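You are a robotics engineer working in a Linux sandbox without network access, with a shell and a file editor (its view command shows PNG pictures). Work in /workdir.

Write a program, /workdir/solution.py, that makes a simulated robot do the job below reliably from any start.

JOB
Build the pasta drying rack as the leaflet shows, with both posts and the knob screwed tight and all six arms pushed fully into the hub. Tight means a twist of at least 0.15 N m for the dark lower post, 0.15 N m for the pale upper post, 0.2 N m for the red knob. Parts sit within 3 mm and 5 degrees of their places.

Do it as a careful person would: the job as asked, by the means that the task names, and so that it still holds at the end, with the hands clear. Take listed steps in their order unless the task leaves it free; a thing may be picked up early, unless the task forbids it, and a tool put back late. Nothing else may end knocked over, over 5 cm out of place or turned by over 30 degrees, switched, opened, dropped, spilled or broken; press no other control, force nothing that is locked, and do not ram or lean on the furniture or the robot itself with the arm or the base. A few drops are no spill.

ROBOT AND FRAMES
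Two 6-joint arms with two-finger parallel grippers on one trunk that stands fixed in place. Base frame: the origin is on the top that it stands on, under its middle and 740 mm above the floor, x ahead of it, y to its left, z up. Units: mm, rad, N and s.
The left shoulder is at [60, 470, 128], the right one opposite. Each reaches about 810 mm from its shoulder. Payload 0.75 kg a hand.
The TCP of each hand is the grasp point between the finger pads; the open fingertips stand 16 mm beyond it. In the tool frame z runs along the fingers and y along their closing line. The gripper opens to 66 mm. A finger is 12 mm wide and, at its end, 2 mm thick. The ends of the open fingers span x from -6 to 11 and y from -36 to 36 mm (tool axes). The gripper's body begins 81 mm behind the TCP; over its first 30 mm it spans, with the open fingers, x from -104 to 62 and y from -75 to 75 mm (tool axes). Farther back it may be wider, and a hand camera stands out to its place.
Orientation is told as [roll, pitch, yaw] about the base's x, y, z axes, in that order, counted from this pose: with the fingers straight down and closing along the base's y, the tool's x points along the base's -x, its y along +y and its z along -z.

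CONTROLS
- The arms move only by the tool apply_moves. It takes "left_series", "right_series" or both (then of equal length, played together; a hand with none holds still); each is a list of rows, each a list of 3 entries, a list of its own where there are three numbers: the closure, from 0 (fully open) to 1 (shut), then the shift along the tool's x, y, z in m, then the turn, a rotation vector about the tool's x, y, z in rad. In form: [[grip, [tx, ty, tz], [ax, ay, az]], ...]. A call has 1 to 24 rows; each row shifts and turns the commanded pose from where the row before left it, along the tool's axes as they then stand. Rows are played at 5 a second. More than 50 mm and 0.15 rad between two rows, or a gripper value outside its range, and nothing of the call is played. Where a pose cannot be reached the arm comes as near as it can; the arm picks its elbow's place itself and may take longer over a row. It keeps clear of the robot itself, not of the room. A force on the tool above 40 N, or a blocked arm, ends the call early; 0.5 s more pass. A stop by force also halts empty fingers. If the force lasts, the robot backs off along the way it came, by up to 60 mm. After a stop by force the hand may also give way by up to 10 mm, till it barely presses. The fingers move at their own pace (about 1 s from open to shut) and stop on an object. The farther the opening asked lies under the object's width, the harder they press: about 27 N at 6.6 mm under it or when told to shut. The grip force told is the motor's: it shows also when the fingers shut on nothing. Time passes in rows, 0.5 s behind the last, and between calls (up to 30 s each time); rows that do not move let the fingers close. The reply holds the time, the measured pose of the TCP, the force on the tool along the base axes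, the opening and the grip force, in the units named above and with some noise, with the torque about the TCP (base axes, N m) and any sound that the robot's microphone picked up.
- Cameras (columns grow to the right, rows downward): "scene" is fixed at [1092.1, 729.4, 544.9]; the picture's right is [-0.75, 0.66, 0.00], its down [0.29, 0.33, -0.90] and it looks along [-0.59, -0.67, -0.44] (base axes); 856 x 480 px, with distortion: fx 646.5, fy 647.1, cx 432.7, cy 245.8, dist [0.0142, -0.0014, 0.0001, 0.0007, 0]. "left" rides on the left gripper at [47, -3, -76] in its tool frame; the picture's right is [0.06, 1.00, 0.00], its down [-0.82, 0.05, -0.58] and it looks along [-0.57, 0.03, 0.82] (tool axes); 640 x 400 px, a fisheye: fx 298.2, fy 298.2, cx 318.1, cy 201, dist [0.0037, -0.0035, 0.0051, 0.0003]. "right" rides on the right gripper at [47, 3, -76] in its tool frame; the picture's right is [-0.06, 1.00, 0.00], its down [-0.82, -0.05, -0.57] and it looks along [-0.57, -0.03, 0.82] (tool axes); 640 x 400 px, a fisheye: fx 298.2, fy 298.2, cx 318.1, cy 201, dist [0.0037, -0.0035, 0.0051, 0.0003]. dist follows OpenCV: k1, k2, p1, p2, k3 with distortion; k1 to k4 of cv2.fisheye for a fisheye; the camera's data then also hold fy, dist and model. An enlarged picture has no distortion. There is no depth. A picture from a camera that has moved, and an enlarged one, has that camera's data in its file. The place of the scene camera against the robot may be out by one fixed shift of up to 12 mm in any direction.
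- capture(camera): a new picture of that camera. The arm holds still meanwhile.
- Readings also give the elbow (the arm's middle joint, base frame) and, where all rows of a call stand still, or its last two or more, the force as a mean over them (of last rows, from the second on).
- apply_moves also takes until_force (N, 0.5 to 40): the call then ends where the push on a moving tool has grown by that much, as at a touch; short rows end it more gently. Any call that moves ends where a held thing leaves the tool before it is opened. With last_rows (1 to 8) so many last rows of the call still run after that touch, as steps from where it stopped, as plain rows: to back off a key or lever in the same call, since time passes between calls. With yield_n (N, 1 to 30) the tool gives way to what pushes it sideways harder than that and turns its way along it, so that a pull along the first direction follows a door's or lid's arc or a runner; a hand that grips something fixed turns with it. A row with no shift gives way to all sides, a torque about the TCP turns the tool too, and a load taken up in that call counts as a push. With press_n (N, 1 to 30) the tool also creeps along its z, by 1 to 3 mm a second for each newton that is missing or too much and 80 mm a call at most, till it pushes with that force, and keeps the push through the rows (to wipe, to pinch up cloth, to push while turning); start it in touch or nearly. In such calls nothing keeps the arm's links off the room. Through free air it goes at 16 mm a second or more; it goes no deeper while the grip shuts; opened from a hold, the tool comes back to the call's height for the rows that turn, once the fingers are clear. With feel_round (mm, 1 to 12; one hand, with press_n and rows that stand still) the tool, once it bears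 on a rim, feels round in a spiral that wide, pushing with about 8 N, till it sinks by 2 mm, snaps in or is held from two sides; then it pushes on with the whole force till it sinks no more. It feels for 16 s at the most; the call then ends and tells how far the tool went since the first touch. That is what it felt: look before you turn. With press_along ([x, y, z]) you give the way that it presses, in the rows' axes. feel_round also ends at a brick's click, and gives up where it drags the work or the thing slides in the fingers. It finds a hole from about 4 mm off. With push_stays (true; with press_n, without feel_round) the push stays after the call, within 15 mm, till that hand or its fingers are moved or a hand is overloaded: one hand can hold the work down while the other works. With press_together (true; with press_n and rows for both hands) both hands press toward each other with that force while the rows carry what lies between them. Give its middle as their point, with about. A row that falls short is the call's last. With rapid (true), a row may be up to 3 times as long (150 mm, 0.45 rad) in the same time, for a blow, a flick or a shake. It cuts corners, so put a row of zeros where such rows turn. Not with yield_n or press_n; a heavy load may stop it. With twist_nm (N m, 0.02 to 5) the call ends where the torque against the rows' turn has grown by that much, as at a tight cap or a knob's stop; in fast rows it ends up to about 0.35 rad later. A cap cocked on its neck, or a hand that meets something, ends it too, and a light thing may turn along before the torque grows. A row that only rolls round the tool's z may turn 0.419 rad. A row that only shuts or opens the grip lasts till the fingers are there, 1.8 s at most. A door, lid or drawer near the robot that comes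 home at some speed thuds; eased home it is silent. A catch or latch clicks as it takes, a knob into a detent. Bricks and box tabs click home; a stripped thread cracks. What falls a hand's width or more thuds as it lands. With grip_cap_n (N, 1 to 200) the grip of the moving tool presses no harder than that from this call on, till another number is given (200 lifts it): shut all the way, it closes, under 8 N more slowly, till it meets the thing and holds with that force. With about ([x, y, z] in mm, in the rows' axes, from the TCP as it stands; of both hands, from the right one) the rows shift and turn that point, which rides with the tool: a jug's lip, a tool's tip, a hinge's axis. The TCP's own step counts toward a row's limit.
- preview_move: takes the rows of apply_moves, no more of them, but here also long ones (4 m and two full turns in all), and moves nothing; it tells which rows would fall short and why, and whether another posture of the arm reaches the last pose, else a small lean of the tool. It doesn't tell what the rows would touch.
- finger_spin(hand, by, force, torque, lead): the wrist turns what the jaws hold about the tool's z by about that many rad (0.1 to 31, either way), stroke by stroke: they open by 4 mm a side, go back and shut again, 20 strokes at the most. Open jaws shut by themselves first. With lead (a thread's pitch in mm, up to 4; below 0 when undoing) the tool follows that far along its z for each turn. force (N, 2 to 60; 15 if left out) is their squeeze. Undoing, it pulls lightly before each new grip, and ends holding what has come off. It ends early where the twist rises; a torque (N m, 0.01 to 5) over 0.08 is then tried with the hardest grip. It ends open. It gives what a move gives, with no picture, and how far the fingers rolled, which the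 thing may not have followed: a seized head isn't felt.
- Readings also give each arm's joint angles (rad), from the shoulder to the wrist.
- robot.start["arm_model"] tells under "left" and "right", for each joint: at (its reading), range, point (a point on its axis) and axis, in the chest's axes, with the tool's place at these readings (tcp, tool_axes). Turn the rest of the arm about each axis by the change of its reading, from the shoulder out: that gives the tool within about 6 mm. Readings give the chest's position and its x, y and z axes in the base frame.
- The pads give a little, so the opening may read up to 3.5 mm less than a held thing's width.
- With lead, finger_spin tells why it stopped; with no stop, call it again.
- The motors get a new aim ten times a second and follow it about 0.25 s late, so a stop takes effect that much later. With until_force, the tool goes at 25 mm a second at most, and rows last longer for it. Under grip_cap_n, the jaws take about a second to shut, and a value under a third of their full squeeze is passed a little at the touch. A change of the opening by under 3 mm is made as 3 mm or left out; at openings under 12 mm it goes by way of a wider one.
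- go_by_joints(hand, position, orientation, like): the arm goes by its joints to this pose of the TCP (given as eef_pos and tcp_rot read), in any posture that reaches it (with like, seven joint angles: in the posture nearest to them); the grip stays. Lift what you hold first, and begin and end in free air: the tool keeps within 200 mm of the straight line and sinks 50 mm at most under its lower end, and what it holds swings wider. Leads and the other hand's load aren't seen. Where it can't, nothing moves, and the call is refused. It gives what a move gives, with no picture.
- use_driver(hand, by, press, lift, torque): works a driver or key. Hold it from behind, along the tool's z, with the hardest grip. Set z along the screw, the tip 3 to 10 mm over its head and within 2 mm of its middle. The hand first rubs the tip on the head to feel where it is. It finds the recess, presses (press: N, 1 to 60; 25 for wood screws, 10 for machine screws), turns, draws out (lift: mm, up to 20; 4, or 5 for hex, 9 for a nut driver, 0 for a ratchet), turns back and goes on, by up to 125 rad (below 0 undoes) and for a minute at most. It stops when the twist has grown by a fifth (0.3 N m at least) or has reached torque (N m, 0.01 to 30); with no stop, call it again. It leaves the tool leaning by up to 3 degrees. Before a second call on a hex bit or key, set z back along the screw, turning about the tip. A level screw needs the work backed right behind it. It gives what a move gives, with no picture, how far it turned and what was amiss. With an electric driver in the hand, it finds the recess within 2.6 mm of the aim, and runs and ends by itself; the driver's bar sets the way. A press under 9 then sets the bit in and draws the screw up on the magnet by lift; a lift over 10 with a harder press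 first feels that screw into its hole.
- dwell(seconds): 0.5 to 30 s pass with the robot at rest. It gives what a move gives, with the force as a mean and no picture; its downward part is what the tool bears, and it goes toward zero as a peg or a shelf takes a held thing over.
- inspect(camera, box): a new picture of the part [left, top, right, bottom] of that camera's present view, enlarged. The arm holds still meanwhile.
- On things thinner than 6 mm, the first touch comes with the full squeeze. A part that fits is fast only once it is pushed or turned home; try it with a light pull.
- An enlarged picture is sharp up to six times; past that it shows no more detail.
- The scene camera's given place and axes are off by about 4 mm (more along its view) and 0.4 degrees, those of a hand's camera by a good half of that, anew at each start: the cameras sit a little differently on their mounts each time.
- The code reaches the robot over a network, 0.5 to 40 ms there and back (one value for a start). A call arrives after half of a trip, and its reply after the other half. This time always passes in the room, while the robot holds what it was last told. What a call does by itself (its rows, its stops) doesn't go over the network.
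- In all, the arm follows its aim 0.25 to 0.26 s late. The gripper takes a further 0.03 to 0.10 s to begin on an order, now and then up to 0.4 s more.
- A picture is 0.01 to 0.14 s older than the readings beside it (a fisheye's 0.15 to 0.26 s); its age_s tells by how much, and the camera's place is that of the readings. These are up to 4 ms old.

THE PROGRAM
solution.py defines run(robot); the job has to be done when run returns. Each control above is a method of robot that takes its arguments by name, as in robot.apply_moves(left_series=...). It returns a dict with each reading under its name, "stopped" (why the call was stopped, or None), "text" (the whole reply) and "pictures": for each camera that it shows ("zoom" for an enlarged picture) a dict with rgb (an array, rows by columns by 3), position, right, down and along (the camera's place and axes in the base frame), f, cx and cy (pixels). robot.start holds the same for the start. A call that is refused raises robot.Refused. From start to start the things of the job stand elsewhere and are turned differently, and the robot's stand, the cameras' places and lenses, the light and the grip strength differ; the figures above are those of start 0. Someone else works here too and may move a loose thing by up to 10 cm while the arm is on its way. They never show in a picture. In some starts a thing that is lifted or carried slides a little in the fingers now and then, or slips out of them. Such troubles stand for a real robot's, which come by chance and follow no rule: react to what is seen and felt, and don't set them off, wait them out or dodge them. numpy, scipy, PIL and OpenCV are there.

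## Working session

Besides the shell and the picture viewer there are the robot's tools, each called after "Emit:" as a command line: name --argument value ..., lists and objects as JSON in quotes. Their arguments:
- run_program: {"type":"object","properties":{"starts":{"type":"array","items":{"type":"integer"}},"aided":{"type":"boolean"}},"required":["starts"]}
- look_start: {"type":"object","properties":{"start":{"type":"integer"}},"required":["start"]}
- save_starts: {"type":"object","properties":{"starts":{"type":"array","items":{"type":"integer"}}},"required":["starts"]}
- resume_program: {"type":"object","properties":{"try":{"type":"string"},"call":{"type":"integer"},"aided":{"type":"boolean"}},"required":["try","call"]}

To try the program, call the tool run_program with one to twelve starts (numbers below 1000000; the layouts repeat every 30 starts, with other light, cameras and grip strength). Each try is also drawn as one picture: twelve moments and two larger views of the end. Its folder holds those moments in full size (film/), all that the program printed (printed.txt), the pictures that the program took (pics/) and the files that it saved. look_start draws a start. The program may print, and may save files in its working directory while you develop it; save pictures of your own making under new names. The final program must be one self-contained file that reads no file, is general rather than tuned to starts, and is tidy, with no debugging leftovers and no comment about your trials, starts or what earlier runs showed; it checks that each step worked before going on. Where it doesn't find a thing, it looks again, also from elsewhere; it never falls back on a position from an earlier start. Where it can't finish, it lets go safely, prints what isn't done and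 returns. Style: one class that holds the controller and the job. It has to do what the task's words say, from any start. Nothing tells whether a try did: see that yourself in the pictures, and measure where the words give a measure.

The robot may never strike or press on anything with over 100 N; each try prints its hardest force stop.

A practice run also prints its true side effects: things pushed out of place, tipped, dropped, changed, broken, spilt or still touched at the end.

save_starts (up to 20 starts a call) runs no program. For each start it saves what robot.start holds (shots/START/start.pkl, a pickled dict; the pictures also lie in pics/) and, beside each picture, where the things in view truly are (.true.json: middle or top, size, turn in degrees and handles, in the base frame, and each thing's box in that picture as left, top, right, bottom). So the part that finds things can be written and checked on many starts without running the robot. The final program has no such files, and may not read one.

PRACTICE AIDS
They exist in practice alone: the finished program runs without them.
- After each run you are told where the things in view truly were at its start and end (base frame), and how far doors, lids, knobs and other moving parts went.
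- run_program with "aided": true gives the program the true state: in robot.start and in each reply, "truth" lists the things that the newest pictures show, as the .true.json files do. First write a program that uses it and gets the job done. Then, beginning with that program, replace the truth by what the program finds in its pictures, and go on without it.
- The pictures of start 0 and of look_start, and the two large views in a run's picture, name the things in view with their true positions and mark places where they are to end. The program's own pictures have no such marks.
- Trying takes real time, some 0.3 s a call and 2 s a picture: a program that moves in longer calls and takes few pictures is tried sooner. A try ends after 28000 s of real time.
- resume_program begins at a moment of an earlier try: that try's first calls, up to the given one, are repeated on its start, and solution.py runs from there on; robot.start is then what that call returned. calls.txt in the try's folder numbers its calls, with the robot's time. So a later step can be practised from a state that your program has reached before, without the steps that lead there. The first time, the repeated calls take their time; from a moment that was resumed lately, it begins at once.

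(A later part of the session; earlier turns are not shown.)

```bash
cd /workdir; cat src/e_arm.py src/c_views.py; cat exp/common.py exp/e22.py tools/hooks.py tools/build.py tools/mocks.sh
```

```text
# ---------------------------------------------------------------- the arms' kinematics

JOINTS = [0, 1, 3, 4, 5, 6]
JOINT_ERROR, JOINT_WANDER = rad([1.0, 1.0, 1.2, 2.5, 2.5, 3.0]), rad([0.08, 0.12, 0.15, 0.2, 0.2, 0.2])


def about_y(a):
    c, s, o = np.cos(a), np.sin(a), np.zeros_like(a)
    return np.stack([c, o, s, o, o + 1, o, -s, o, c], -1).reshape(np.shape(a) + (3, 3))


def about_z(a):
    c, s, o = np.cos(a), np.sin(a), np.zeros_like(a)
    return np.stack([c, -s, o, s, c, o, o, o, o + 1], -1).reshape(np.shape(a) + (3, 3))


def make_arm(name, start):
    """Link lengths and conventions of one arm; joint angles are kept with the right arm's signs."""
    told = start["arm_model"][name]
    point, side = np.array(told["point"]), -np.sign(told["axis"][0][2])
    sign = np.array([-side, 1, 1, -side, 1, -side])
    upper = point[3] - point[1]
    return Record(name=name, side=side, sign=sign, leaflet=None, shoulder=point[1] + start["chest position"],
                  upper=norm(upper), fore=norm(point[5] - point[3]), hand=norm(told["tcp"] - point[5]),
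                  lean=np.arctan2(upper @ heading(sign[0] * told["at"][0]), upper[2]) - told["at"][1],
                  limits=np.sort(np.array(told["range"])[JOINTS] * sign[:, None], axis=1))


def skeleton(arm, q):
    """Elbow, wrist and tool pose at the joint angles q."""
    waist = about_z(q[0])
    elbow = arm.shoulder + waist @ about_y(q[1] + arm.lean)[:, 2] * arm.upper
    forearm = waist @ about_y(q[1] + q[2])
    wrist = elbow + forearm[:, 2] * arm.fore
    axes = forearm @ about_z(q[3]) @ about_y(q[4]) @ about_z(q[5])
    return elbow, wrist, pose(wrist + axes[:, 2] * arm.hand, axes)


def forward(arm, q):
    return skeleton(arm, q)[2]


def jacobian(arm, q):
    """Shift and turn of the tool (base axes) per radian of each joint."""
    elbow, wrist, tool = skeleton(arm, q)
    across = about_z(q[0])[:, 1]
    axes = np.array([EZ, across, across, unit(wrist - elbow), (tool[:3, :3] @ about_z(-q[5]))[:, 1], tool[:3, 2]])
    origins = np.array([arm.shoulder, arm.shoulder, elbow, wrist, wrist, wrist])
    return np.vstack([np.cross(axes, tool[:3, 3] - origins).T, axes.T])


def inverse(arm, tools):
    """Joint angles (elbow up, wrist bent down) for tool poses, and by how many mm the wrist could reach farther."""
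    d = tools[..., :3, 3] - tools[..., :3, 2] * arm.hand - arm.shoulder
    reach = norm(d, axis=-1)
    waist = np.arctan2(d[..., 1], d[..., 0])
    at_shoulder = np.arccos(np.clip((arm.upper ** 2 + reach ** 2 - arm.fore ** 2) / (2 * arm.upper * reach), -1, 1))
    bend = np.arccos(np.clip((reach ** 2 - arm.upper ** 2 - arm.fore ** 2) / (2 * arm.upper * arm.fore), -1, 1))
    shoulder = np.arccos(d[..., 2] / reach) - at_shoulder - arm.lean
    elbow = bend + arm.lean
    r = np.swapaxes(about_z(waist) @ about_y(shoulder + elbow), -1, -2) @ tools[..., :3, :3]
    q = np.stack([waist, shoulder, elbow, np.arctan2(r[..., 1, 2], r[..., 0, 2]), np.arccos(np.clip(r[..., 2, 2], -1, 1)),
                  np.arctan2(r[..., 2, 1], -r[..., 2, 0])], -1)
    return q, arm.upper + arm.fore - reach


# Balls that fill the arm: link (upper arm, forearm, wrist), share of its length, offset to the side, radius.
BONES = np.array([(0, s, side, 20) for s in np.linspace(0.2, 1, 11) for side in (-33, 0, 33)]
                 + [(1, s, side * np.interp(s, (0.2, 0.65), (33, 5)), 20) for s in np.linspace(0.08, 0.56, 7) for side in (-1, 0, 1)]
                 + [(1, s, 0, 31) for s in np.linspace(0.64, 1, 5)] + [(2, s, 0, 40) for s in (0.33, 0.66, 1)])
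BONE_RADII = BONES[:, 3]


def bones(arm, q, tools):
    waist = about_z(q[..., 0])
    elbow = arm.shoulder + (waist @ about_y(q[..., 1] + arm.lean))[..., 2] * arm.upper
    joints = np.stack([arm.shoulder + 0 * elbow, elbow, *(tools[..., :3, 3] - tools[..., :3, 2] * d for d in (arm.hand, 120))], -2)
    index, share = BONES[:, 0].astype(int), BONES[:, 1:2]
    return joints[..., index, :] * (1 - share) + joints[..., index + 1, :] * share + waist[..., None, :, 1] * BONES[:, 2:3]


def joints_for(arm, tools):
    """The readings at which the tool truly has these poses, and how awkward each is (infinite if out of reach)."""
    true, spare = inverse(arm, tools)
    q = true - arm.joints.errors[:6] - arm.joints.errors[6:]
    room = np.minimum(q - arm.limits[:, 0], arm.limits[:, 1] - q).min(-1)
    bend = q[..., 4]
    cost = (np.exp(-np.maximum(spare, 0) / 20) * 3 + np.exp(-np.maximum(room, 0) / 0.2) * 2 + 0.25 * q[..., 3] ** 2
            + 0.05 * q[..., 5] ** 2 + np.exp((0.25 - bend) / 0.2) * 2)
    cost = np.where((spare > 2.5) & (room > 0.05) & (bend > 0.25), cost, np.inf)
    near = np.isfinite(cost)
    if arm.leaflet is not None:
        gap = (distance(arm.leaflet, bones(arm, true[near], tools[near])) - BONE_RADII).min(-1)
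        cost[near] += np.where(gap > 5, 2 * np.exp(-np.maximum(gap, 0) / 12), np.inf)
    return q, cost


def true_pose(arm, q):
    return forward(arm, q + arm.joints.errors[:6] + arm.joints.errors[6:])


def box_points(low, high, step=18.0):
    axes = [np.linspace(a, b, int(np.ceil((b - a) / step)) + 1) for a, b in zip(low, high)]
    grid = np.stack(np.meshgrid(*axes), -1).reshape(-1, 3)
    return grid[(np.isclose(grid, low) | np.isclose(grid, high)).any(1)]


def finger_points():
    """Points over one finger, with y counted from its pad."""
    levels = [(z, *(np.interp(z, FINGER_SECTIONS[:, 0], FINGER_SECTIONS[:, k]) for k in (1, 2, 3)))
              for z in (15, 10, 4, -3, -11, -20, -30, -42, -56)]
    return np.unique(np.vstack([box_points((low, 0, z), (high, thick, z), 14.0) for z, low, high, thick in levels]), axis=0)


FINGER = finger_points()
HOUSING = np.vstack([box_points((-30, -72, -105), (30, 72, -72)), box_points((30, -20, -92), (62, 20, -66)),
                     box_points((-104, -25, -135), (-40, 25, -85))])


def arm_points(arm, q, opening):
    """Points over the arm and its hand, and the room (mm) that each needs round it."""
    q = q + arm.joints.errors[:6] + arm.joints.errors[6:]
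    tool, finger = forward(arm, q), FINGER + EY * opening / 2
    points = np.vstack([apply(tool, np.vstack([finger, finger * [1, -1, 1], HOUSING])), bones(arm, q, tool)])
    return points, np.r_[np.zeros(2 * len(finger)), np.full(len(HOUSING), 7.0), BONE_RADII]

# ---------------------------------------------------------------- pictures

def make_view(picture):
    axes = np.column_stack([picture["right"], picture["down"], picture["along"]]).astype(float)
    return Record(rgb=np.asarray(picture["rgb"]), told=pose(picture["position"], Rotation.from_matrix(axes).as_matrix()),
                  focal=np.array([picture["f"], picture.get("fy", picture["f"])], float),
                  centre=np.array([picture["cx"], picture["cy"]], float), model=picture.get("model", "pinhole"),
                  dist=np.asarray(picture.get("dist", np.zeros(5)), float))


def to_pixels(view, local):
    """Pixels of points given in the camera's own frame."""
    xy, z = local[..., :2], local[..., 2:]
    k = view.dist
    if view.model == "fisheye":
        r = norm(xy, axis=-1, keepdims=True) + 1e-9
        t = np.arctan2(r, z)
        xy = xy / r * t * (1 + t ** 2 * (k[0] + t ** 2 * (k[1] + t ** 2 * (k[2] + t ** 2 * k[3]))))
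    else:
        xy = xy / np.maximum(z, 1.0)
        if view.model == "radial":
            x, y = xy[..., 0], xy[..., 1]
            r2 = np.minimum(x * x + y * y, 2.0)
            gain = 1 + r2 * (k[0] + r2 * (k[1] + r2 * k[4]))
            xy = np.stack([x * gain + 2 * k[2] * x * y + k[3] * (r2 + 2 * x * x),
                           y * gain + k[2] * (r2 + 2 * y * y) + 2 * k[3] * x * y], -1)
    return view.centre + xy * view.focal


def project(view, camera, points):
    return to_pixels(view, apply(inv(camera), points))


def in_picture(view, pixels, margin=0.0):
    size = np.array(view.rgb.shape[1::-1])
    fits = ((pixels >= margin) & (pixels <= size - 1 - margin)).all(-1)
    if view.model == "fisheye":
        fits &= norm(pixels - view.centre, axis=-1) < 1.07 * view.focal[0] - margin
    return fits


def sample(image, pixels):
    flat = pixels.reshape(-1, 2).astype(np.float32)
    grid = np.pad(flat, ((0, -len(flat) % 512 or 512), (0, 0))).reshape(-1, 512, 2)
    values = cv2.remap(image, grid, None, cv2.INTER_LINEAR, borderMode=cv2.BORDER_REPLICATE)
    return values.reshape((-1,) + image.shape[2:])[:len(flat)].reshape(pixels.shape[:-1] + image.shape[2:])


# Colours as (ln red/green, ln green/blue, ln brightness) against the table's: mean, spread, slope of first on second.
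COLOURS = [
    ("table", (0.0, 0.0, -0.05), (0.018, 0.03, 0.22), 0.3),
    ("table", (0.01, 0.02, -0.6), (0.025, 0.06, 0.35), 0.3),
    ("marble", (-0.05, -0.12, 0.1), (0.022, 0.04, 0.25), 0.3),
    ("marble", (-0.03, -0.06, -0.3), (0.022, 0.05, 0.3), 0.3),
    ("blue", (-0.25, -0.37, -0.7), (0.04, 0.07, 0.4), 0.6),
    ("pale", (0.11, 0.14, -0.1), (0.03, 0.07, 0.3), 0.45),
    ("pale", (0.17, 0.23, -0.6), (0.035, 0.1, 0.3), 0.45),
    ("dark", (0.28, 0.05, -1.2), (0.05, 0.14, 0.4), 0.4),
    ("dark", (0.11, -0.08, -0.5), (0.04, 0.05, 0.3), 0.4),
    ("red", (0.9, 0.0, -0.9), (0.18, 0.14, 0.5), 0.0),
    ("black", (-0.03, -0.03, -1.6), (0.04, 0.12, 0.5), 0.3),
]
MATERIALS = ["table", "marble", "blue", "pale", "dark", "red", "black"]


def colour_coordinates(rgb, table):
    v = np.log(rgb + np.float32(4)) - np.log(table + 4).astype(np.float32)
    return v[..., 0] - v[..., 1], v[..., 1] - v[..., 2], v @ np.float32([0.3, 0.5, 0.2])


def table_colour(view):
    """The colour of the table top in a camera's whole picture."""
    grid = np.mgrid[345:690:4, -560:560:4, 0:1].reshape(3, -1).T
    pixels = project(view, view.told, grid)
    rgb = sample(view.rgb, pixels[in_picture(view, pixels, 3)]).astype(float)
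    a, b, _ = colour_coordinates(rgb, np.ones(3))
    plain = (rgb.max(1) > 100) & (a + b > 0.1) & (a < 0.2)
    return np.median(rgb[plain], axis=0) if plain.sum() > 200 else None


def read_picture(view, table):
    """Adds to a view the chance of each material at each pixel, and the image in which edges are sought."""
    a, b, y = colour_coordinates(cv2.GaussianBlur(view.rgb.astype(np.float32), (0, 0), 0.8), table)
    plain = (np.abs(a) < 0.03) & (np.abs(b) < 0.05) & (y > -0.5)
    if plain.mean() > 0.05:
        y = y - np.percentile(y[plain], 65)
    noise = 0.012 * np.exp(-np.clip(y, -2.5, 0) * 0.8)
    chance = {name: 0 for name in MATERIALS}
    for name, mean, spread, slope in COLOURS:
        sa, sb = np.hypot(spread[0], noise), np.hypot(spread[1], noise)
        d = ((a - mean[0] - slope * (b - mean[1])) / sa) ** 2 + ((b - mean[1]) / sb) ** 2 + ((y - mean[2]) / spread[2]) ** 2
        chance[name] = chance[name] + (1 + d / 12) ** -7 / (sa * sb * spread[2])
    total = sum(chance.values()) + 0.5
    view.chance = {name: (value / total).astype(np.float32) for name, value in chance.items()}
    view.glare = (view.rgb.max(2) > 246).astype(np.float32)
    v = np.log(view.rgb.astype(np.float32) + 25)
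    view.tones = cv2.GaussianBlur(v + 1.5 * (v - v.mean(2, keepdims=True)), (0, 0), 0.6)
    return view

def from_truth(c,robot,rng=np.random.default_rng(0)):
    T=robot.start['truth']; T=T['things'] if isinstance(T,dict) else T
    for b in truth_bodies(T):
        at=shifted(b.at,np.r_[rng.normal(0,1,2),0])
        c.add_body(b.kind,at,(6,6,0.3),(0.1,0.1,2 if b.kind in('arm','hub','tray') else 0))
    for side in (1,-1):
        D=sorted([b for b in c.parts if b.kind=='arm' and b.at[1,3]*side>0],key=lambda b:b.at[0,3])
        if len(D)==3 and not any(b.kind=='tray' and b.at[1,3]*side>0 for b in c.fixtures):
            x=unit((D[2].at-D[0].at)[:3,3]*[1,1,0]); c.add_body('tray',pose(D[1].at[:3,3]*[1,1,0]-46*x,frame(EZ,x)),(6,6,0.3),(0.1,0.1,2))
    for t in T:
        if 'leaflet' in t['name']:
            R=turn(EZ*rad(wrap(t['yaw']-90,180))); c.add_body('leaflet',pose(np.r_[t['centre'][:2],0]+R[:,0]*96.5,R),0,0)
    return T
def report(c):
    for a in c.arms: say(a.name,'off',np.degrees(a.joints.errors[:6]),'wan',np.degrees(a.joints.errors[6:]),'sd',np.degrees(np.sqrt(np.diag(c.belief.covariance)[a.joints.index][:6])),'mount',a.camera.links[-1].at[:3,3])
def get(c,kind): return [b for b in c.parts if b.kind==kind][0]
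def prelude(robot):
    c=RackBuilder(robot); T=from_truth(c,robot)
    for a in c.arms: c.take_bearings(a); c.calibrate_mount(a); c.park(a)
    things=c.parts+[b for b in c.fixtures if b.kind=='tray']
    V=[c.picture(c.scene,np.array([[x,y,z] for x in(330,690) for y in ys for z in (0,60)],float)) for ys in ((130,450),(-130,130),(-450,-130))]
    c.look(things,V)
    for a in c.arms:
        for q in c.lookouts(a): c.travel(a,q); c.look(things,[c.picture(a.camera)])
        c.park(a)
    report(c); return c

def tt(c,word):
    t=[t for t in truth(c) if word in t['name']]
    return [(x['centre'],x['yaw'],x['tilt'],x['foot_top_z']) for x in t]
def st(c,a,*w): say(*w,'tool',a.joints.at[:3,3],'z',a.joints.at[:3,2],'q6 %.2f'%a.q[5],'F',a.force,'T',a.torque,'open',a.opening,a.squeeze)

STARTS={0: [334, 253, 274, 389, -625, 207], 1: [368, 254, 220, 344, -86, 219], 2: [362, 389, 296, 392, -619, 206], 3: [307, 331, 333, 290, 3, 218], 4: [352, 226, 252, 373, -656, 209], 5: [288, 303, 349, 396, -610, 205], 6: [314, 164, 266, 345, -80, 219], 7: [312, 168, 252, 366, -666, 206], 8: [399, 430, 248, 394, -614, 206], 9: [270, 763, 270, 371, -659, 206], 10: [396, 327, 249, 397, -605, 208], 11: [205, 696, 294, 380, -643, 210], 12: [430, 384, 221, 347, -70, 219], 13: [316, 275, 323, 400, -601, 205], 14: [386, 320, 253, 384, -635, 206], 15: [348, 233, 220, 335, -116, 219], 16: [290, 302, 350, 348, -64, 218], 17: [232, 786, 260, 392, -620, 209], 18: [303, 289, 343, 286, -53, 273], 19: [373, 296, 252, 385, -634, 206]}
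def dow(c):
    T=tt(c,'arm'); H=tt(c,'hub')
    if not H: return 'nohub'
    h=np.array(H[0][0]); return 'hub',H[0],[('r %.1f az %.0f'%(norm((t[0]-h)[:2]),np.degrees(azimuth(t[0]-h))),t[0][2],t[3]) for t in T if t[0][2]>100],'low',[t[0] for t in T if t[0][2]<18]
def dow(c):
    T=tt(c,'arm'); H=tt(c,'hub')
    if not H: return 'nohub'
    h=np.array(H[0][0]); out=[]
    for t in T:
        if t[0][2]>100:
            d=np.array(t[0])-h; az=azimuth(d); off=wrap(az-rad(H[0][1]),rad(60))
            out.append('az%.0f r%.1f lat%.1f z%.0f yaw%.0f t%d'%(np.degrees(az),norm(d[:2]),off*norm(d[:2]),t[0][2],wrap(t[1]-H[0][1],60),t[2]))
    return 'hub %s | '%(H[0][:3],)+' | '.join(out)+' low %s'%[t[0] for t in T if t[0][2]<18]
def start_number(robot):
    return min(STARTS,key=lambda k:norm(np.array(STARTS[k])-np.r_[robot.start['left_eef_pos'],robot.start['right_eef_pos']]))
def watch(c,f):
    if not isinstance(f,str):
        if not WATCH_PUSH or f%6: return
        c.look_at_hub(c.arms,c.holes)
    w=c.hole_way(c.holes[0]); F=[round(float(a.force@np.cross(EZ,heading(a.q[0]))/(a.side*w@np.cross(EZ,heading(a.q[0])))),1) for a in c.arms]
    say('WATCH',f,'hub',c.hub.at[:3,3].round(1),'yaw %.1f'%np.degrees(azimuth(w)),'depth',np.array([c.tip_in_hole(c.spokes[k],k)[2] for k in c.holes]).round(1),'off80',*[np.array([m@np.cross(EZ,c.hole_way(k)),m[2]]).round(1) for k in c.holes for m in [-c.on_spoke(k,80)[1]]],'F',F,'|F|',[round(float(norm(a.force))) for a in c.arms])
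WATCH_PUSH=True; RackBuilder.watch=watch
def main(robot):
    global OVERLAY
    c=RackBuilder(robot); n=start_number(robot); say('start',n)
    def first_roll(s,arm,hole):
        return -arm.side*rad(39)*(n%2==1 and len(s.spokes)==(0,3)[int(arm.side<0)])
    type(c).first_roll=first_roll
    c.build_stand(); OVERLAY=True
    c.fit_spokes(); say('END',dow(c))
import time,traceback,pickle,os
np.set_printoptions(precision=2,suppress=True,linewidth=220)
LOG=[]; TXT=open('log.txt','w'); BASE=[0]; KEEP_PICS=False; OVERLAY=False
def say(*a):
    print('[%d]'%(len(LOG)+BASE[0]),*[('%.2f'%x if isinstance(x,float) else x) for x in a],file=TXT); TXT.flush()
_call=RackBuilder.call
def call(self,name,**kw):
    t0=time.time(); r=_call(self,name,**kw); t0=time.time()-t0
    d={k:v for k,v in r.items() if k not in('pictures','truth')}; d['call']=name; d['real']=t0; d['kw']=kw; d['n']=len(LOG)+1+BASE[0]
    d['aim']=[a.aim.copy() for a in self.arms]; d['q']=[a.q.copy() for a in self.arms]; d['lead']=[a.lead.copy() for a in self.arms]
    if KEEP_PICS: d['pics']=r.get('pictures')
    LOG.append(d); self.reply={k:v for k,v in r.items() if k!='pictures'}
    if 'heard' in r['text'] or 'sound' in r['text'].lower(): say('  TEXT',[l for l in r['text'].split('\n') if 'heard' in l or 'sound' in l.lower()])
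    if r.get('stopped'): say('  STOP',r['stopped'])
    return r
RackBuilder.call=call
_look=RackBuilder.look
def look(self,bodies,views):
    views=[v for v in views if v is not None]; before=[b.at.copy() for b in bodies]; tools=[a.joints.at.copy() for a in self.arms]
    t=time.time(); r=_look(self,bodies,views); n=len(LOG)+BASE[0]
    say('  look %.1fs'%(time.time()-t),' '.join('%s%s%s'%(b.kind,'+' if b in r else '-',getattr(b,'support',np.zeros(0)).astype(int).tolist())+('%s'%(b.at[:3,3]-p[:3,3]).round(1) if len(bodies)<4 else '') for b,p in zip(bodies,before)).replace(', ','/') if len(bodies)<6 else '%d of %d'%(len(r),len(bodies)),'tool',*['%.1f'%norm(a.joints.at[:3,3]-p[:3,3]) for a,p in zip(self.arms,tools)])
    if OVERLAY and views:
        ims=[draw(v,chained(v.links),[b for b in bodies]) for v in views]; ims=[cv2.resize(i,(int(i.shape[1]*560/i.shape[0]),560)) for i in ims]
        cv2.imwrite('look_%04d.jpg'%n,np.hstack(ims),[1,85])
    return r
RackBuilder.look=look
def checkpoint(c,name):
    r=c.robot; c.robot=None; n=len(LOG)+BASE[0]; pickle.dump((n,c.__dict__),open('state_%s.pkl'%name,'wb')); c.robot=r; say('CHECKPOINT',name,n)
def resumed(robot,path):
    c=RackBuilder.__new__(RackBuilder); BASE[0],d=pickle.load(open(path,'rb')); c.__dict__.update(d); c.robot=robot
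    for a in c.arms: a.sent=a.asked
    return c
def truth(c,cam='scene'):
    T=c.call('capture',camera=cam).get('truth',[]); T=T['things'] if isinstance(T,dict) else T
    return T
def tell(c,*words):
    say('truth',[(t['name'],t['centre'],t['yaw'],t['tilt']) for t in truth(c) if any(w in t['name'] for w in words)])
def run(robot):
    t=time.time(); pickle.dump(robot.start,open('start.pkl','wb'))
    try: main(robot)
    except Exception: say(traceback.format_exc()); print(traceback.format_exc()[-300:])
    say('real',time.time()-t); pickle.dump(LOG,open('log.pkl','wb'))
_explore=RackBuilder.explore
def explore(self,arm,*a):
    t=time.time(); r=_explore(self,arm,*a); say('explore',arm.name,r and len(r),'%.1fs'%(time.time()-t)); return r
RackBuilder.explore=explore
# usage: build.py exp.py [upto]  -> solution.py = library + dev hooks + experiment
import sys; sys.path.insert(0,'/workdir/tools'); import dv
src=dv.source(sys.argv[2] if len(sys.argv)>2 else 'y')
out=src+'\n'+open('/workdir/tools/draw.py').read()+'\n'+open('/workdir/tools/hooks.py').read()+'\n'+open('/workdir/exp/common.py').read()+'\n'+open(sys.argv[1]).read()
compile(out,'s','exec'); open('/workdir/solution.py','w').write(out)
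#!/bin/bash
# tools/mocks.sh N... : runs the mock on each, prints troubles
for n in "$@"; do echo $n; done | xargs -P 2 -I{} sh -c 'MOCKDIR=/workdir/scratch/mock{} timeout 500 python3 /workdir/tools/mock.py {} 2>&1 | tail -1 > /tmp/mock{}.out; grep "^\[.*\(TROUBLE\|skipped\|explore\|transfer\)\|^[A-Za-z]*Error" /workdir/scratch/mock{}/log.txt | cut -c1-110 | tr "\n" ";" | cut -c1-500 >> /tmp/mock{}.out'
for n in "$@"; do cat /tmp/mock$n.out | tr "\n" " "; echo; done
```

```bash
cd /workdir; cat src/d_fit.py; cat tools/mock.py
```

```text
# ---------------------------------------------------------------- what is known, and how surely

def make_belief():
    """A Kalman filter over links. A link is a pose (six unknowns, along its own axes) or an arm (twelve: a lasting
    and a wandering error of each joint's reading). Cameras and parts are placed by chains of links."""
    return Record(links=[], covariance=np.zeros((0, 0)))


def link(at, belief=None, arm=None):
    item = Record(at=at.copy(), belief=belief, arm=arm, errors=np.zeros(12))
    if belief is not None:
        first, size = len(belief.covariance), 12 if arm else 6
        item.index = slice(first, first + size)
        belief.links.append(item)
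        belief.covariance = np.pad(belief.covariance, (0, size))
    return item


def chained(links):
    t = np.eye(4)
    for item in links:
        t = t @ item.at
    return t


def blur(item, shift, tilt, axes=np.eye(3), about=None):
    """Makes a link less sure by a shift (mm) and a tilt (degrees); axes and about are in the link's parent frame."""
    r = item.at[:3, :3].T @ axes
    lever = np.zeros(3) if about is None else -apply(inv(item.at), about)
    turns = r * rad(tilt)
    factor = np.block([[r * shift, np.cross(turns.T, lever).T], [np.zeros((3, 3)), turns]])
    item.belief.covariance[item.index, item.index] += factor @ factor.T


def reset(item, at):
    """Gives a link a new pose, and drops all that was known of it."""
    item.at = at.copy()
    item.belief.covariance[item.index] = 0
    item.belief.covariance[:, item.index] = 0


def place_tool(item):
    item.at = forward(item.arm, item.arm.q + item.errors[:6] + item.errors[6:])


def let_wander(item, keep):
    """Keeps only that share of what was known about an arm's wandering errors."""
    part, covariance = slice(item.index.start + 6, item.index.stop), item.belief.covariance
    item.errors[6:] *= keep
    covariance[part] *= keep
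    covariance[:, part] *= keep
    covariance[part, part] += np.diag((1 - keep ** 2) * JOINT_WANDER ** 2)
    place_tool(item)


def snapshot(belief):
    return [(item.at.copy(), item.errors.copy()) for item in belief.links], belief.covariance.copy()


def restore(belief, state, drift=None):
    """Sets the belief back to a snapshot, or to that far from it."""
    belief.covariance = state[1].copy()
    for item, (at, errors) in zip(belief.links, state[0]):
        d = np.zeros(12) if drift is None else drift[item.index]
        if item.arm:
            item.errors = errors + d
            place_tool(item)
        else:
            item.at = at @ pose(d[:3], turn(d[3:6]))


def sensitivity(belief, links, points, directions):
    """How far points that ride on a chain of links move along the directions, for each unknown."""
    rows, t = np.zeros((len(points), len(belief.covariance))), np.eye(4)
    for item in links:
        t = t @ item.at
        if item.belief is belief:
            twist = np.hstack([directions, np.cross(points - t[:3, 3], directions)])
            if item.arm:
                rows[:, item.index] = np.tile(twist @ jacobian(item.arm, item.arm.q + item.errors[:6]), 2)
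            else:
                rows[:, item.index] = (twist.reshape(-1, 2, 3) @ t[:3, :3]).reshape(-1, 6)
    return rows


def spread(belief, links, others, point, directions=np.eye(3)):
    """The largest standard deviation (mm) of a point on one chain of links against another chain."""
    points = np.tile(point, (len(directions), 1))
    rows = sensitivity(belief, links, points, directions) - sensitivity(belief, others, points, directions)
    return float(np.sqrt(max(np.linalg.eigvalsh(rows @ belief.covariance @ rows.T)[-1], 0.0)))


# ---------------------------------------------------------------- fitting outlines to pictures

def visible_outline(view, body, bodies, spacing=5.0):
    camera = chained(view.links)
    eye = camera[:3, 3]
    if unit(middle(body) - eye) @ camera[:3, 2] < 0.1:
        return None
    scale = view.focal[0] / max(norm(middle(body) - eye), 40.0)
    edge = outline(body.kind, apply(inv(body.at), eye), max(spacing / scale, bound(body.kind) / 45))
    world = apply(body.at, edge.point)
    pixel = project(view, camera, world)
    keep = in_picture(view, pixel, 4) & (unit(world - eye) @ camera[:3, 2] > 0.3)
    bodies = [] if body.kind == "finger" else bodies
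    keep[keep] = ~hidden(world[keep], eye, bodies)
    if keep.sum() < 6:
        return None
    world, pixel = world[keep], pixel[keep]
    along, out = (project(view, camera, world + 0.05 * d[keep] @ body.at[:3, :3].T) - pixel
                  for d in (edge.tangent, edge.outward))
    along = unit(along)
    normal = np.column_stack([along[:, 1], -along[:, 0]])
    normal *= np.where((normal * out).sum(1) < 0, -1, 1)[:, None]
    beside = world + unit(edge.outward[keep]) @ body.at[:3, :3].T * 1.2
    backed = hidden(eye + (beside - eye) * 3, eye, [b for b in bodies if COLOUR_OF[b.kind] == COLOUR_OF[body.kind]])
    return Record(view=view, body=body, point=edge.point[keep], pixel=pixel, along=along, normal=normal, scale=scale,
                  rim=edge.rim[keep] & ~backed, material=edge.material[keep], share=keep.mean())


def material_chance(view, materials, pixels):
    result = np.full(pixels.shape[:-1], 0.5, np.float32)
    for name in set(materials) - {"steel"}:
        result[materials == name] = sample(view.chance[name], pixels[materials == name])
    return result


def pixel_rows(belief, seen, normal):
    """The outline's pixels as the belief now has them, and how far each unknown moves them along the normals."""
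    camera = chained(seen.view.links)
    world = apply(chained(seen.body.links), seen.point)
    local = apply(inv(camera), world)
    pixel = to_pixels(seen.view, local)
    slope = np.column_stack([((to_pixels(seen.view, local + 0.01 * e) - pixel) * normal).sum(1) / 0.01
                             for e in np.eye(3)]) @ camera[:3, :3].T
    return pixel, sensitivity(belief, seen.body.links, world, slope) - sensitivity(belief, seen.view.links, world, slope)


def thinned(seen, count):
    """At most about count points of an outline's rim, with the rarer directions favoured."""
    use = np.flatnonzero(seen.rim & (seen.material != "steel"))
    if len(use) > count:
        crowd = (np.abs(seen.normal[use] @ seen.normal[use].T) > 0.9).sum(1) ** -0.5
        use = use[np.unique(np.searchsorted(np.cumsum(crowd), (np.arange(count) + 0.5) / count * crowd.sum()))]
    return Record(view=seen.view, body=seen.body, scale=seen.scale, point=seen.point[use], normal=seen.normal[use],
                  material=seen.material[use])


def search(belief, group):
    """Tries many states of the belief, along the few directions in which it leaves the outlines of one view most in
    doubt, for the one that best lays them on their colours. Returns that as rough matches, and how good it is."""
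    group = [seen for seen in (thinned(seen, max(24, 110 // len(group))) for seen in group) if len(seen.point) >= 6]
    if not group:
        return [], 0.0
    parts = [[pixel_rows(belief, seen, axis) for axis in np.eye(2)] for seen in group]
    pixel = np.vstack([across[0] for across, _ in parts])
    rows = np.vstack([np.stack([across[1], down[1]], 1) for across, down in parts]).reshape(2 * len(pixel), -1)
    sizes, modes = np.linalg.eigh(rows @ belief.covariance @ rows.T)
    modes = (modes[:, -5:] * np.sqrt(np.maximum(sizes[-5:], 0))).T.reshape(5, -1, 2)
    doubt = np.sqrt((modes ** 2).sum((0, 2)).mean())
    if doubt < 1.5:
        return [], 0.0
    normal, material = (np.concatenate([getattr(seen, name) for seen in group]) for name in ("normal", "material"))
    thickness = np.concatenate([np.full(len(seen.point), THICKNESS[seen.body.kind] * seen.scale) for seen in group])
    chance = np.random.default_rng(0)
    tried = np.zeros((1, 5))
    for width, count in ((1.4, int(np.clip(12 * doubt ** 2, 200, 2500))), (0.4, 400), (0.15, 250), (0.05, 150)):
        tried = np.vstack([tried, tried[np.arange(count) % len(tried)] + chance.normal(0, width, (count, 5))])
        at = pixel[:, None] + np.tensordot(tried, modes, 1).swapaxes(0, 1)
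        depth = (normal * np.clip(np.minimum(0.5 * width * doubt, thickness), 1.5, None)[:, None])[:, None]
        gain = material_chance(group[0].view, material, at - depth) - material_chance(group[0].view, material, at + depth)
        score = gain.mean(0) - 0.003 * (tried ** 2).sum(1)
        tried = tried[np.argsort(-score)[:max(2, int(12 * width))]]
    targets = np.split(pixel + np.tensordot(tried[0], modes, 1), np.cumsum([len(seen.point) for seen in group])[:-1])
    matches = []
    for seen, target in zip(group, targets):
        noise = np.hypot(1.5, 0.12 * doubt)
        matches += [Record(view=seen.view, body=seen.body, point=seen.point, target=target, slack=4 * doubt + 6,
                           normal=np.tile(axis, (len(target), 1)), weight=np.full(len(target), 2 / len(pixel) / noise ** 2))
                    for axis in np.eye(2)]
    return (matches if score.max() > 0.1 else []), float(score.max())


def likeness(seen, step, within, beyond, pixels):
    """How much a step in tone looks like the body's edge, given the chance of its material on either side."""
    covered, glare = (sample(image, pixels) * (seen.body.kind != "finger") for image in (seen.view.chance["black"], seen.view.glare))
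    within = np.maximum(within, 0.4 * glare * (seen.material == "pale")[:, None])
    beyond = np.where(seen.rim[:, None], 1 - 0.6 * beyond, 0.3 + 0.7 * beyond)
    return step ** 2 / (step ** 2 + 0.035 ** 2) * np.minimum(0.15 + 1.5 * within, 1) * beyond * (1 - 0.8 * covered)


def agreement(seen, axes, origins, reach):
    """For each of many poses of a body, how much of its outline lies within reach (mm) of an edge."""
    camera = chained(seen.view.links)
    span = np.maximum(reach * seen.view.focal[0] / norm(apply(seen.body.at, seen.point) - camera[:3, 3], axis=1), 1.0)
    pixels = project(seen.view, camera, np.tensordot(seen.point, axes, (1, 2)) + origins)
    inner, outer = (pixels + side * (seen.normal * span[:, None])[:, None] for side in (-1, 1))
    step = norm(sample(seen.view.tones, inner) - sample(seen.view.tones, outer), axis=2) / np.sqrt(4 * span)[:, None]
    within, beyond = (material_chance(seen.view, seen.material, at) for at in (inner, outer))
    rarity = (np.abs(seen.normal @ seen.normal.T) > 0.9).sum(1) ** -0.5
    return rarity @ likeness(seen, step, within, beyond, inner)


def find_edges(seen, span):
    """For each outline point the offset along its normal to the likeliest edge, and how sure that is."""
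    steps = np.arange(-span - 4, span + 4.01, 0.5)
    line = seen.pixel[:, None] + seen.normal[:, None] * steps[:, None]
    tones = sum(sample(seen.view.tones, line + seen.along[:, None] * k) for k in (-1.5, 0, 1.5)) / 3
    own = material_chance(seen.view, seen.material, line)
    slope = norm(tones[:, 9:-7] - tones[:, 7:-9], axis=2)
    within, beyond = ((own[:, a:a + slope.shape[1]] + own[:, b:b + slope.shape[1]]) / 2 for a, b in ((1, 4), (12, 15)))
    offsets, quality = steps[8:-8], likeness(seen, slope, within, beyond, line[:, 3:3 + slope.shape[1]])
    quality[:, 1:-1] *= (slope[:, 1:-1] >= slope[:, 2:]) & (slope[:, 1:-1] >= slope[:, :-2])
    quality[:, [0, -1]] = 0
    pick = np.clip((quality * slope ** 0.3 * np.exp(-(offsets / span) ** 2)).argmax(1), 1, len(offsets) - 2)
    rows = np.arange(len(pick))
    left, mid, right = (slope[rows, pick + k] for k in (-1, 0, 1))
    refined = np.clip(0.25 * (right - left) / np.maximum(2 * mid - left - right, 1e-6), -0.25, 0.25)
    return offsets[pick] + refined, quality[rows, pick] * np.where(seen.material == "steel", 0.5, 1.0)


def solve(belief, prior, drift, matches, rounds=3):
    """Moves the links so that outline points meet their edges (robust Gauss-Newton); returns their drift."""
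    for _ in range(rounds):
        information, pull = np.zeros_like(prior[1]), np.zeros(len(drift))
        for seen in matches:
            pixel, rows = pixel_rows(belief, seen, seen.normal)
            miss = ((seen.target - pixel) * seen.normal).sum(1)
            weight = seen.weight / (1 + (miss / seen.slack) ** 2) ** 2
            information += rows.T @ (rows * weight[:, None])
            pull += rows.T @ (weight * miss)
        posterior = np.linalg.solve(np.eye(len(drift)) + prior[1] @ information, prior[1])
        drift = posterior @ (pull + information @ drift)
        restore(belief, prior, drift)
        belief.covariance = (posterior + posterior.T) / 2
    return drift


def fit(belief, views, bodies, others=(), spans=(3.0, 1.6, 0.8, 0.4, 0.0)):
    """Updates the belief from the bodies' outlines in the views. Each body gets its support: how many of its
    outline's points were found, and how many lay open to view. The others only hide things."""
    everything = list(bodies) + [b for b in others if b not in bodies]

    def outlines():
        for body in everything:
            body.at = chained(body.links)
        found = (visible_outline(view, body, everything) for view in views for body in bodies)
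        return [seen for seen in found if seen is not None]

    prior, drift, rough = snapshot(belief), np.zeros(len(belief.covariance)), []
    for together in (True, False, False) if len(bodies) > 1 else (False, False):
        found = outlines()
        groups = [[seen for seen in found if seen.view is view] for view in views] if together else [[s] for s in found]
        fresh = [match for group in groups if group for match in search(belief, group)[0]]
        rough = [old for old in rough if not any(m.view is old.view and m.body is old.body for m in fresh)] + fresh
        if fresh:
            drift = solve(belief, prior, drift, rough)
        for item in (body.links[-1] for body in bodies if together and body.links[-1].belief is belief):
            belief.covariance[item.index, item.index] += prior[1][item.index, item.index]
    for level, span in enumerate(spans):
        matches = outlines()
        for seen in matches:
            reach = np.ceil(min(max(span * seen.scale, 1 + len(spans) - level), 16.0))
            seen.offset, seen.quality = find_edges(seen, reach)
            seen.target = seen.pixel + seen.normal * seen.offset[:, None]
            noise = np.hypot(0.3, ROUGHNESS.get(seen.body.kind, 0.1) * seen.scale) + 0.25 * (reach - 2)
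            seen.slack = max(0.8 * reach, 2.5 * noise)
            seen.weight = seen.quality * min(1.0, 30 / len(seen.pixel)) / noise ** 2
        drift = solve(belief, prior, drift, matches)
    for body in everything:
        body.at = chained(body.links)
    for body in bodies:
        body.support = np.zeros((len(views), 2))
    for seen in matches:
        pixel = project(seen.view, chained(seen.view.links), apply(seen.body.at, seen.point))
        miss = ((seen.target - pixel) * seen.normal).sum(1)
        good = (seen.quality > 0.3) & (np.abs(miss) < max(1.3, (0.3 + ROUGHNESS.get(seen.body.kind, 0.1)) * seen.scale))
        open_to_view = (sample(seen.view.chance["black"], pixel - 3 * seen.normal) < 0.5) | (seen.body.kind == "finger")
        index = [view is seen.view for view in views].index(True)
        seen.body.support[index] = good.sum(), ((open_to_view & seen.rim & (seen.material != "steel")) | good).sum()


def confirmed(body):
    """Whether at least one view of the last fit bore the body out."""
    good, shown = body.support.T
    return bool(((good >= 14) & (good > 0.6 * shown)).any())
# kinematic smoke test: python3 tools/mock.py N [func]   (solution.py must be built)
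import sys,os,pickle,time
MD=os.environ.get('MOCKDIR','/workdir/scratch/mock'); os.makedirs(MD,exist_ok=True); os.chdir(MD)
exec(compile(open('/workdir/solution.py').read(),'/workdir/solution.py','exec'))
if 'truth_bodies' not in globals(): exec(open('/workdir/tools/draw.py').read())
exec(open('/workdir/tools/fake.py').read())
n=int(sys.argv[1]); C,T=fake(n%100); add_loose(C,T,n//100); C.foot.links[0].at[:3,:3]=np.eye(3); C.place_parts(); C.rack=[C.foot]
for b in C.parts:
    if b.kind=='hub' or b.kind=='foot': pass
class Mock:
    Refused=KeyError
    def __init__(s): s.start=C.robot.start; s.cmd={a.name:a.q+SAG for a in C.arms}; s.q={a.name:a.q.copy() for a in C.arms}; s.op={a.name:66.0 for a in C.arms}; s.t=0; s.n=0; s.width=30
    def reply(s):
        r={'stopped':None,'text':''}; s.n+=1
        for a in C.arms:
            q=s.q[a.name]; t=forward(a,q); k=a.name+'_'
            r.update({k+'eef_pos':t[:3,3],k+'tcp_rot':Rotation.from_matrix(t[:3,:3]@DOWN).as_euler('xyz'),k+'joint angles':np.insert(q*a.sign,2,0),k+'ft_force':[0,0,0],k+'torque':[0,0,0],k+'opening':s.op[a.name],k+'grasp_force':0})
        return r
    def apply_moves(s,left_series=None,right_series=None,**kw):
        for a,rows in zip(C.arms,(left_series,right_series)):
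            if rows:
                assert len(rows)<=24; t=forward(a,s.cmd[a.name])
                for g,d,v in rows:
                    assert 0<=g<=1 and norm(d)<=.05 and norm(v)<=.15,(d,v); t=t@pose(np.array(d)*1000,turn(v)); g0=inverse(a,t)[0]-SAG; s.q[a.name]=np.clip(s.q[a.name],g0-FRICTION_BAND,g0+FRICTION_BAND)
                q=inverse(a,t)[0]; assert norm(forward(a,q)-t)<.01,'unreachable'; s.cmd[a.name]=q; s.op[a.name]=66*(1-g) if g<1 else s.width-1
        s.t+=.5+.2*len(left_series or right_series); return s.reply()
    def dwell(s,**k): return s.reply()
    def capture(s,**k): return s.reply()
M=Mock(); C.robot=M
for a in C.arms: a.aim=a.q+SAG
RackBuilder.survey=lambda s:None; RackBuilder.picture=lambda s,*a,**k:None
RackBuilder.look=lambda s,b,v:(s.place_parts(),list(b))[1]
RackBuilder.find=lambda s,b,*a,**k:(s.knows(b) or s.remember(b),True)[1]
_g=RackBuilder.grip
def grip(s,b,g): M.width=g.width; return _g(s,b,g)
RackBuilder.grip=grip
_t=RackBuilder.turn_once
def turn_once(s,a,tools,o):
    _t(s,a,tools,o); b=s.rack[-1]; b.links[-1].at[2,3]-=min(PITCH*(len(tools)-1)/STEPS,max(0,s.height_over_seat(b)-.3)); s.place_parts()
RackBuilder.turn_once=turn_once
_e=RackBuilder.exert
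def exert(s,eff):
    for a,tool,f in eff:
        for h,d in s.spokes.items():
            if s.hole_way(h)@f<-.9*norm(f) and s.tip_in_hole(d,h)[2]<18.5: d.links[-1].at[:3,3]-=HOLES[h]*min(3,18.51-s.tip_in_hole(d,h)[2])
    return _e(s,[(a,t,f*.02) for a,t,f in eff])
RackBuilder.exert=exert
_d=RackBuilder.try_depth
def try_depth(s,a,h,d,r):
    M.width=12
    return _d(s,a,h,min(d,6.5) if d>9 and abs(wrap(s.twisted,np.pi))<.35 else d,r)
RackBuilder.try_depth=try_depth; dow=lambda c:''
checkpoint=lambda *a:None; tt=lambda *a:[]
_R=RackBuilder; t0=time.time()
class Fac:
    def __call__(s,r): return C
    def __getattr__(s,k): return getattr(_R,k)
RackBuilder=Fac(); run(M); print(n,'sim',round(M.t),'calls',M.n,'real',round(time.time()-t0))
if len(sys.argv)>2: exec(open('/workdir/'+sys.argv[2]).read())
```

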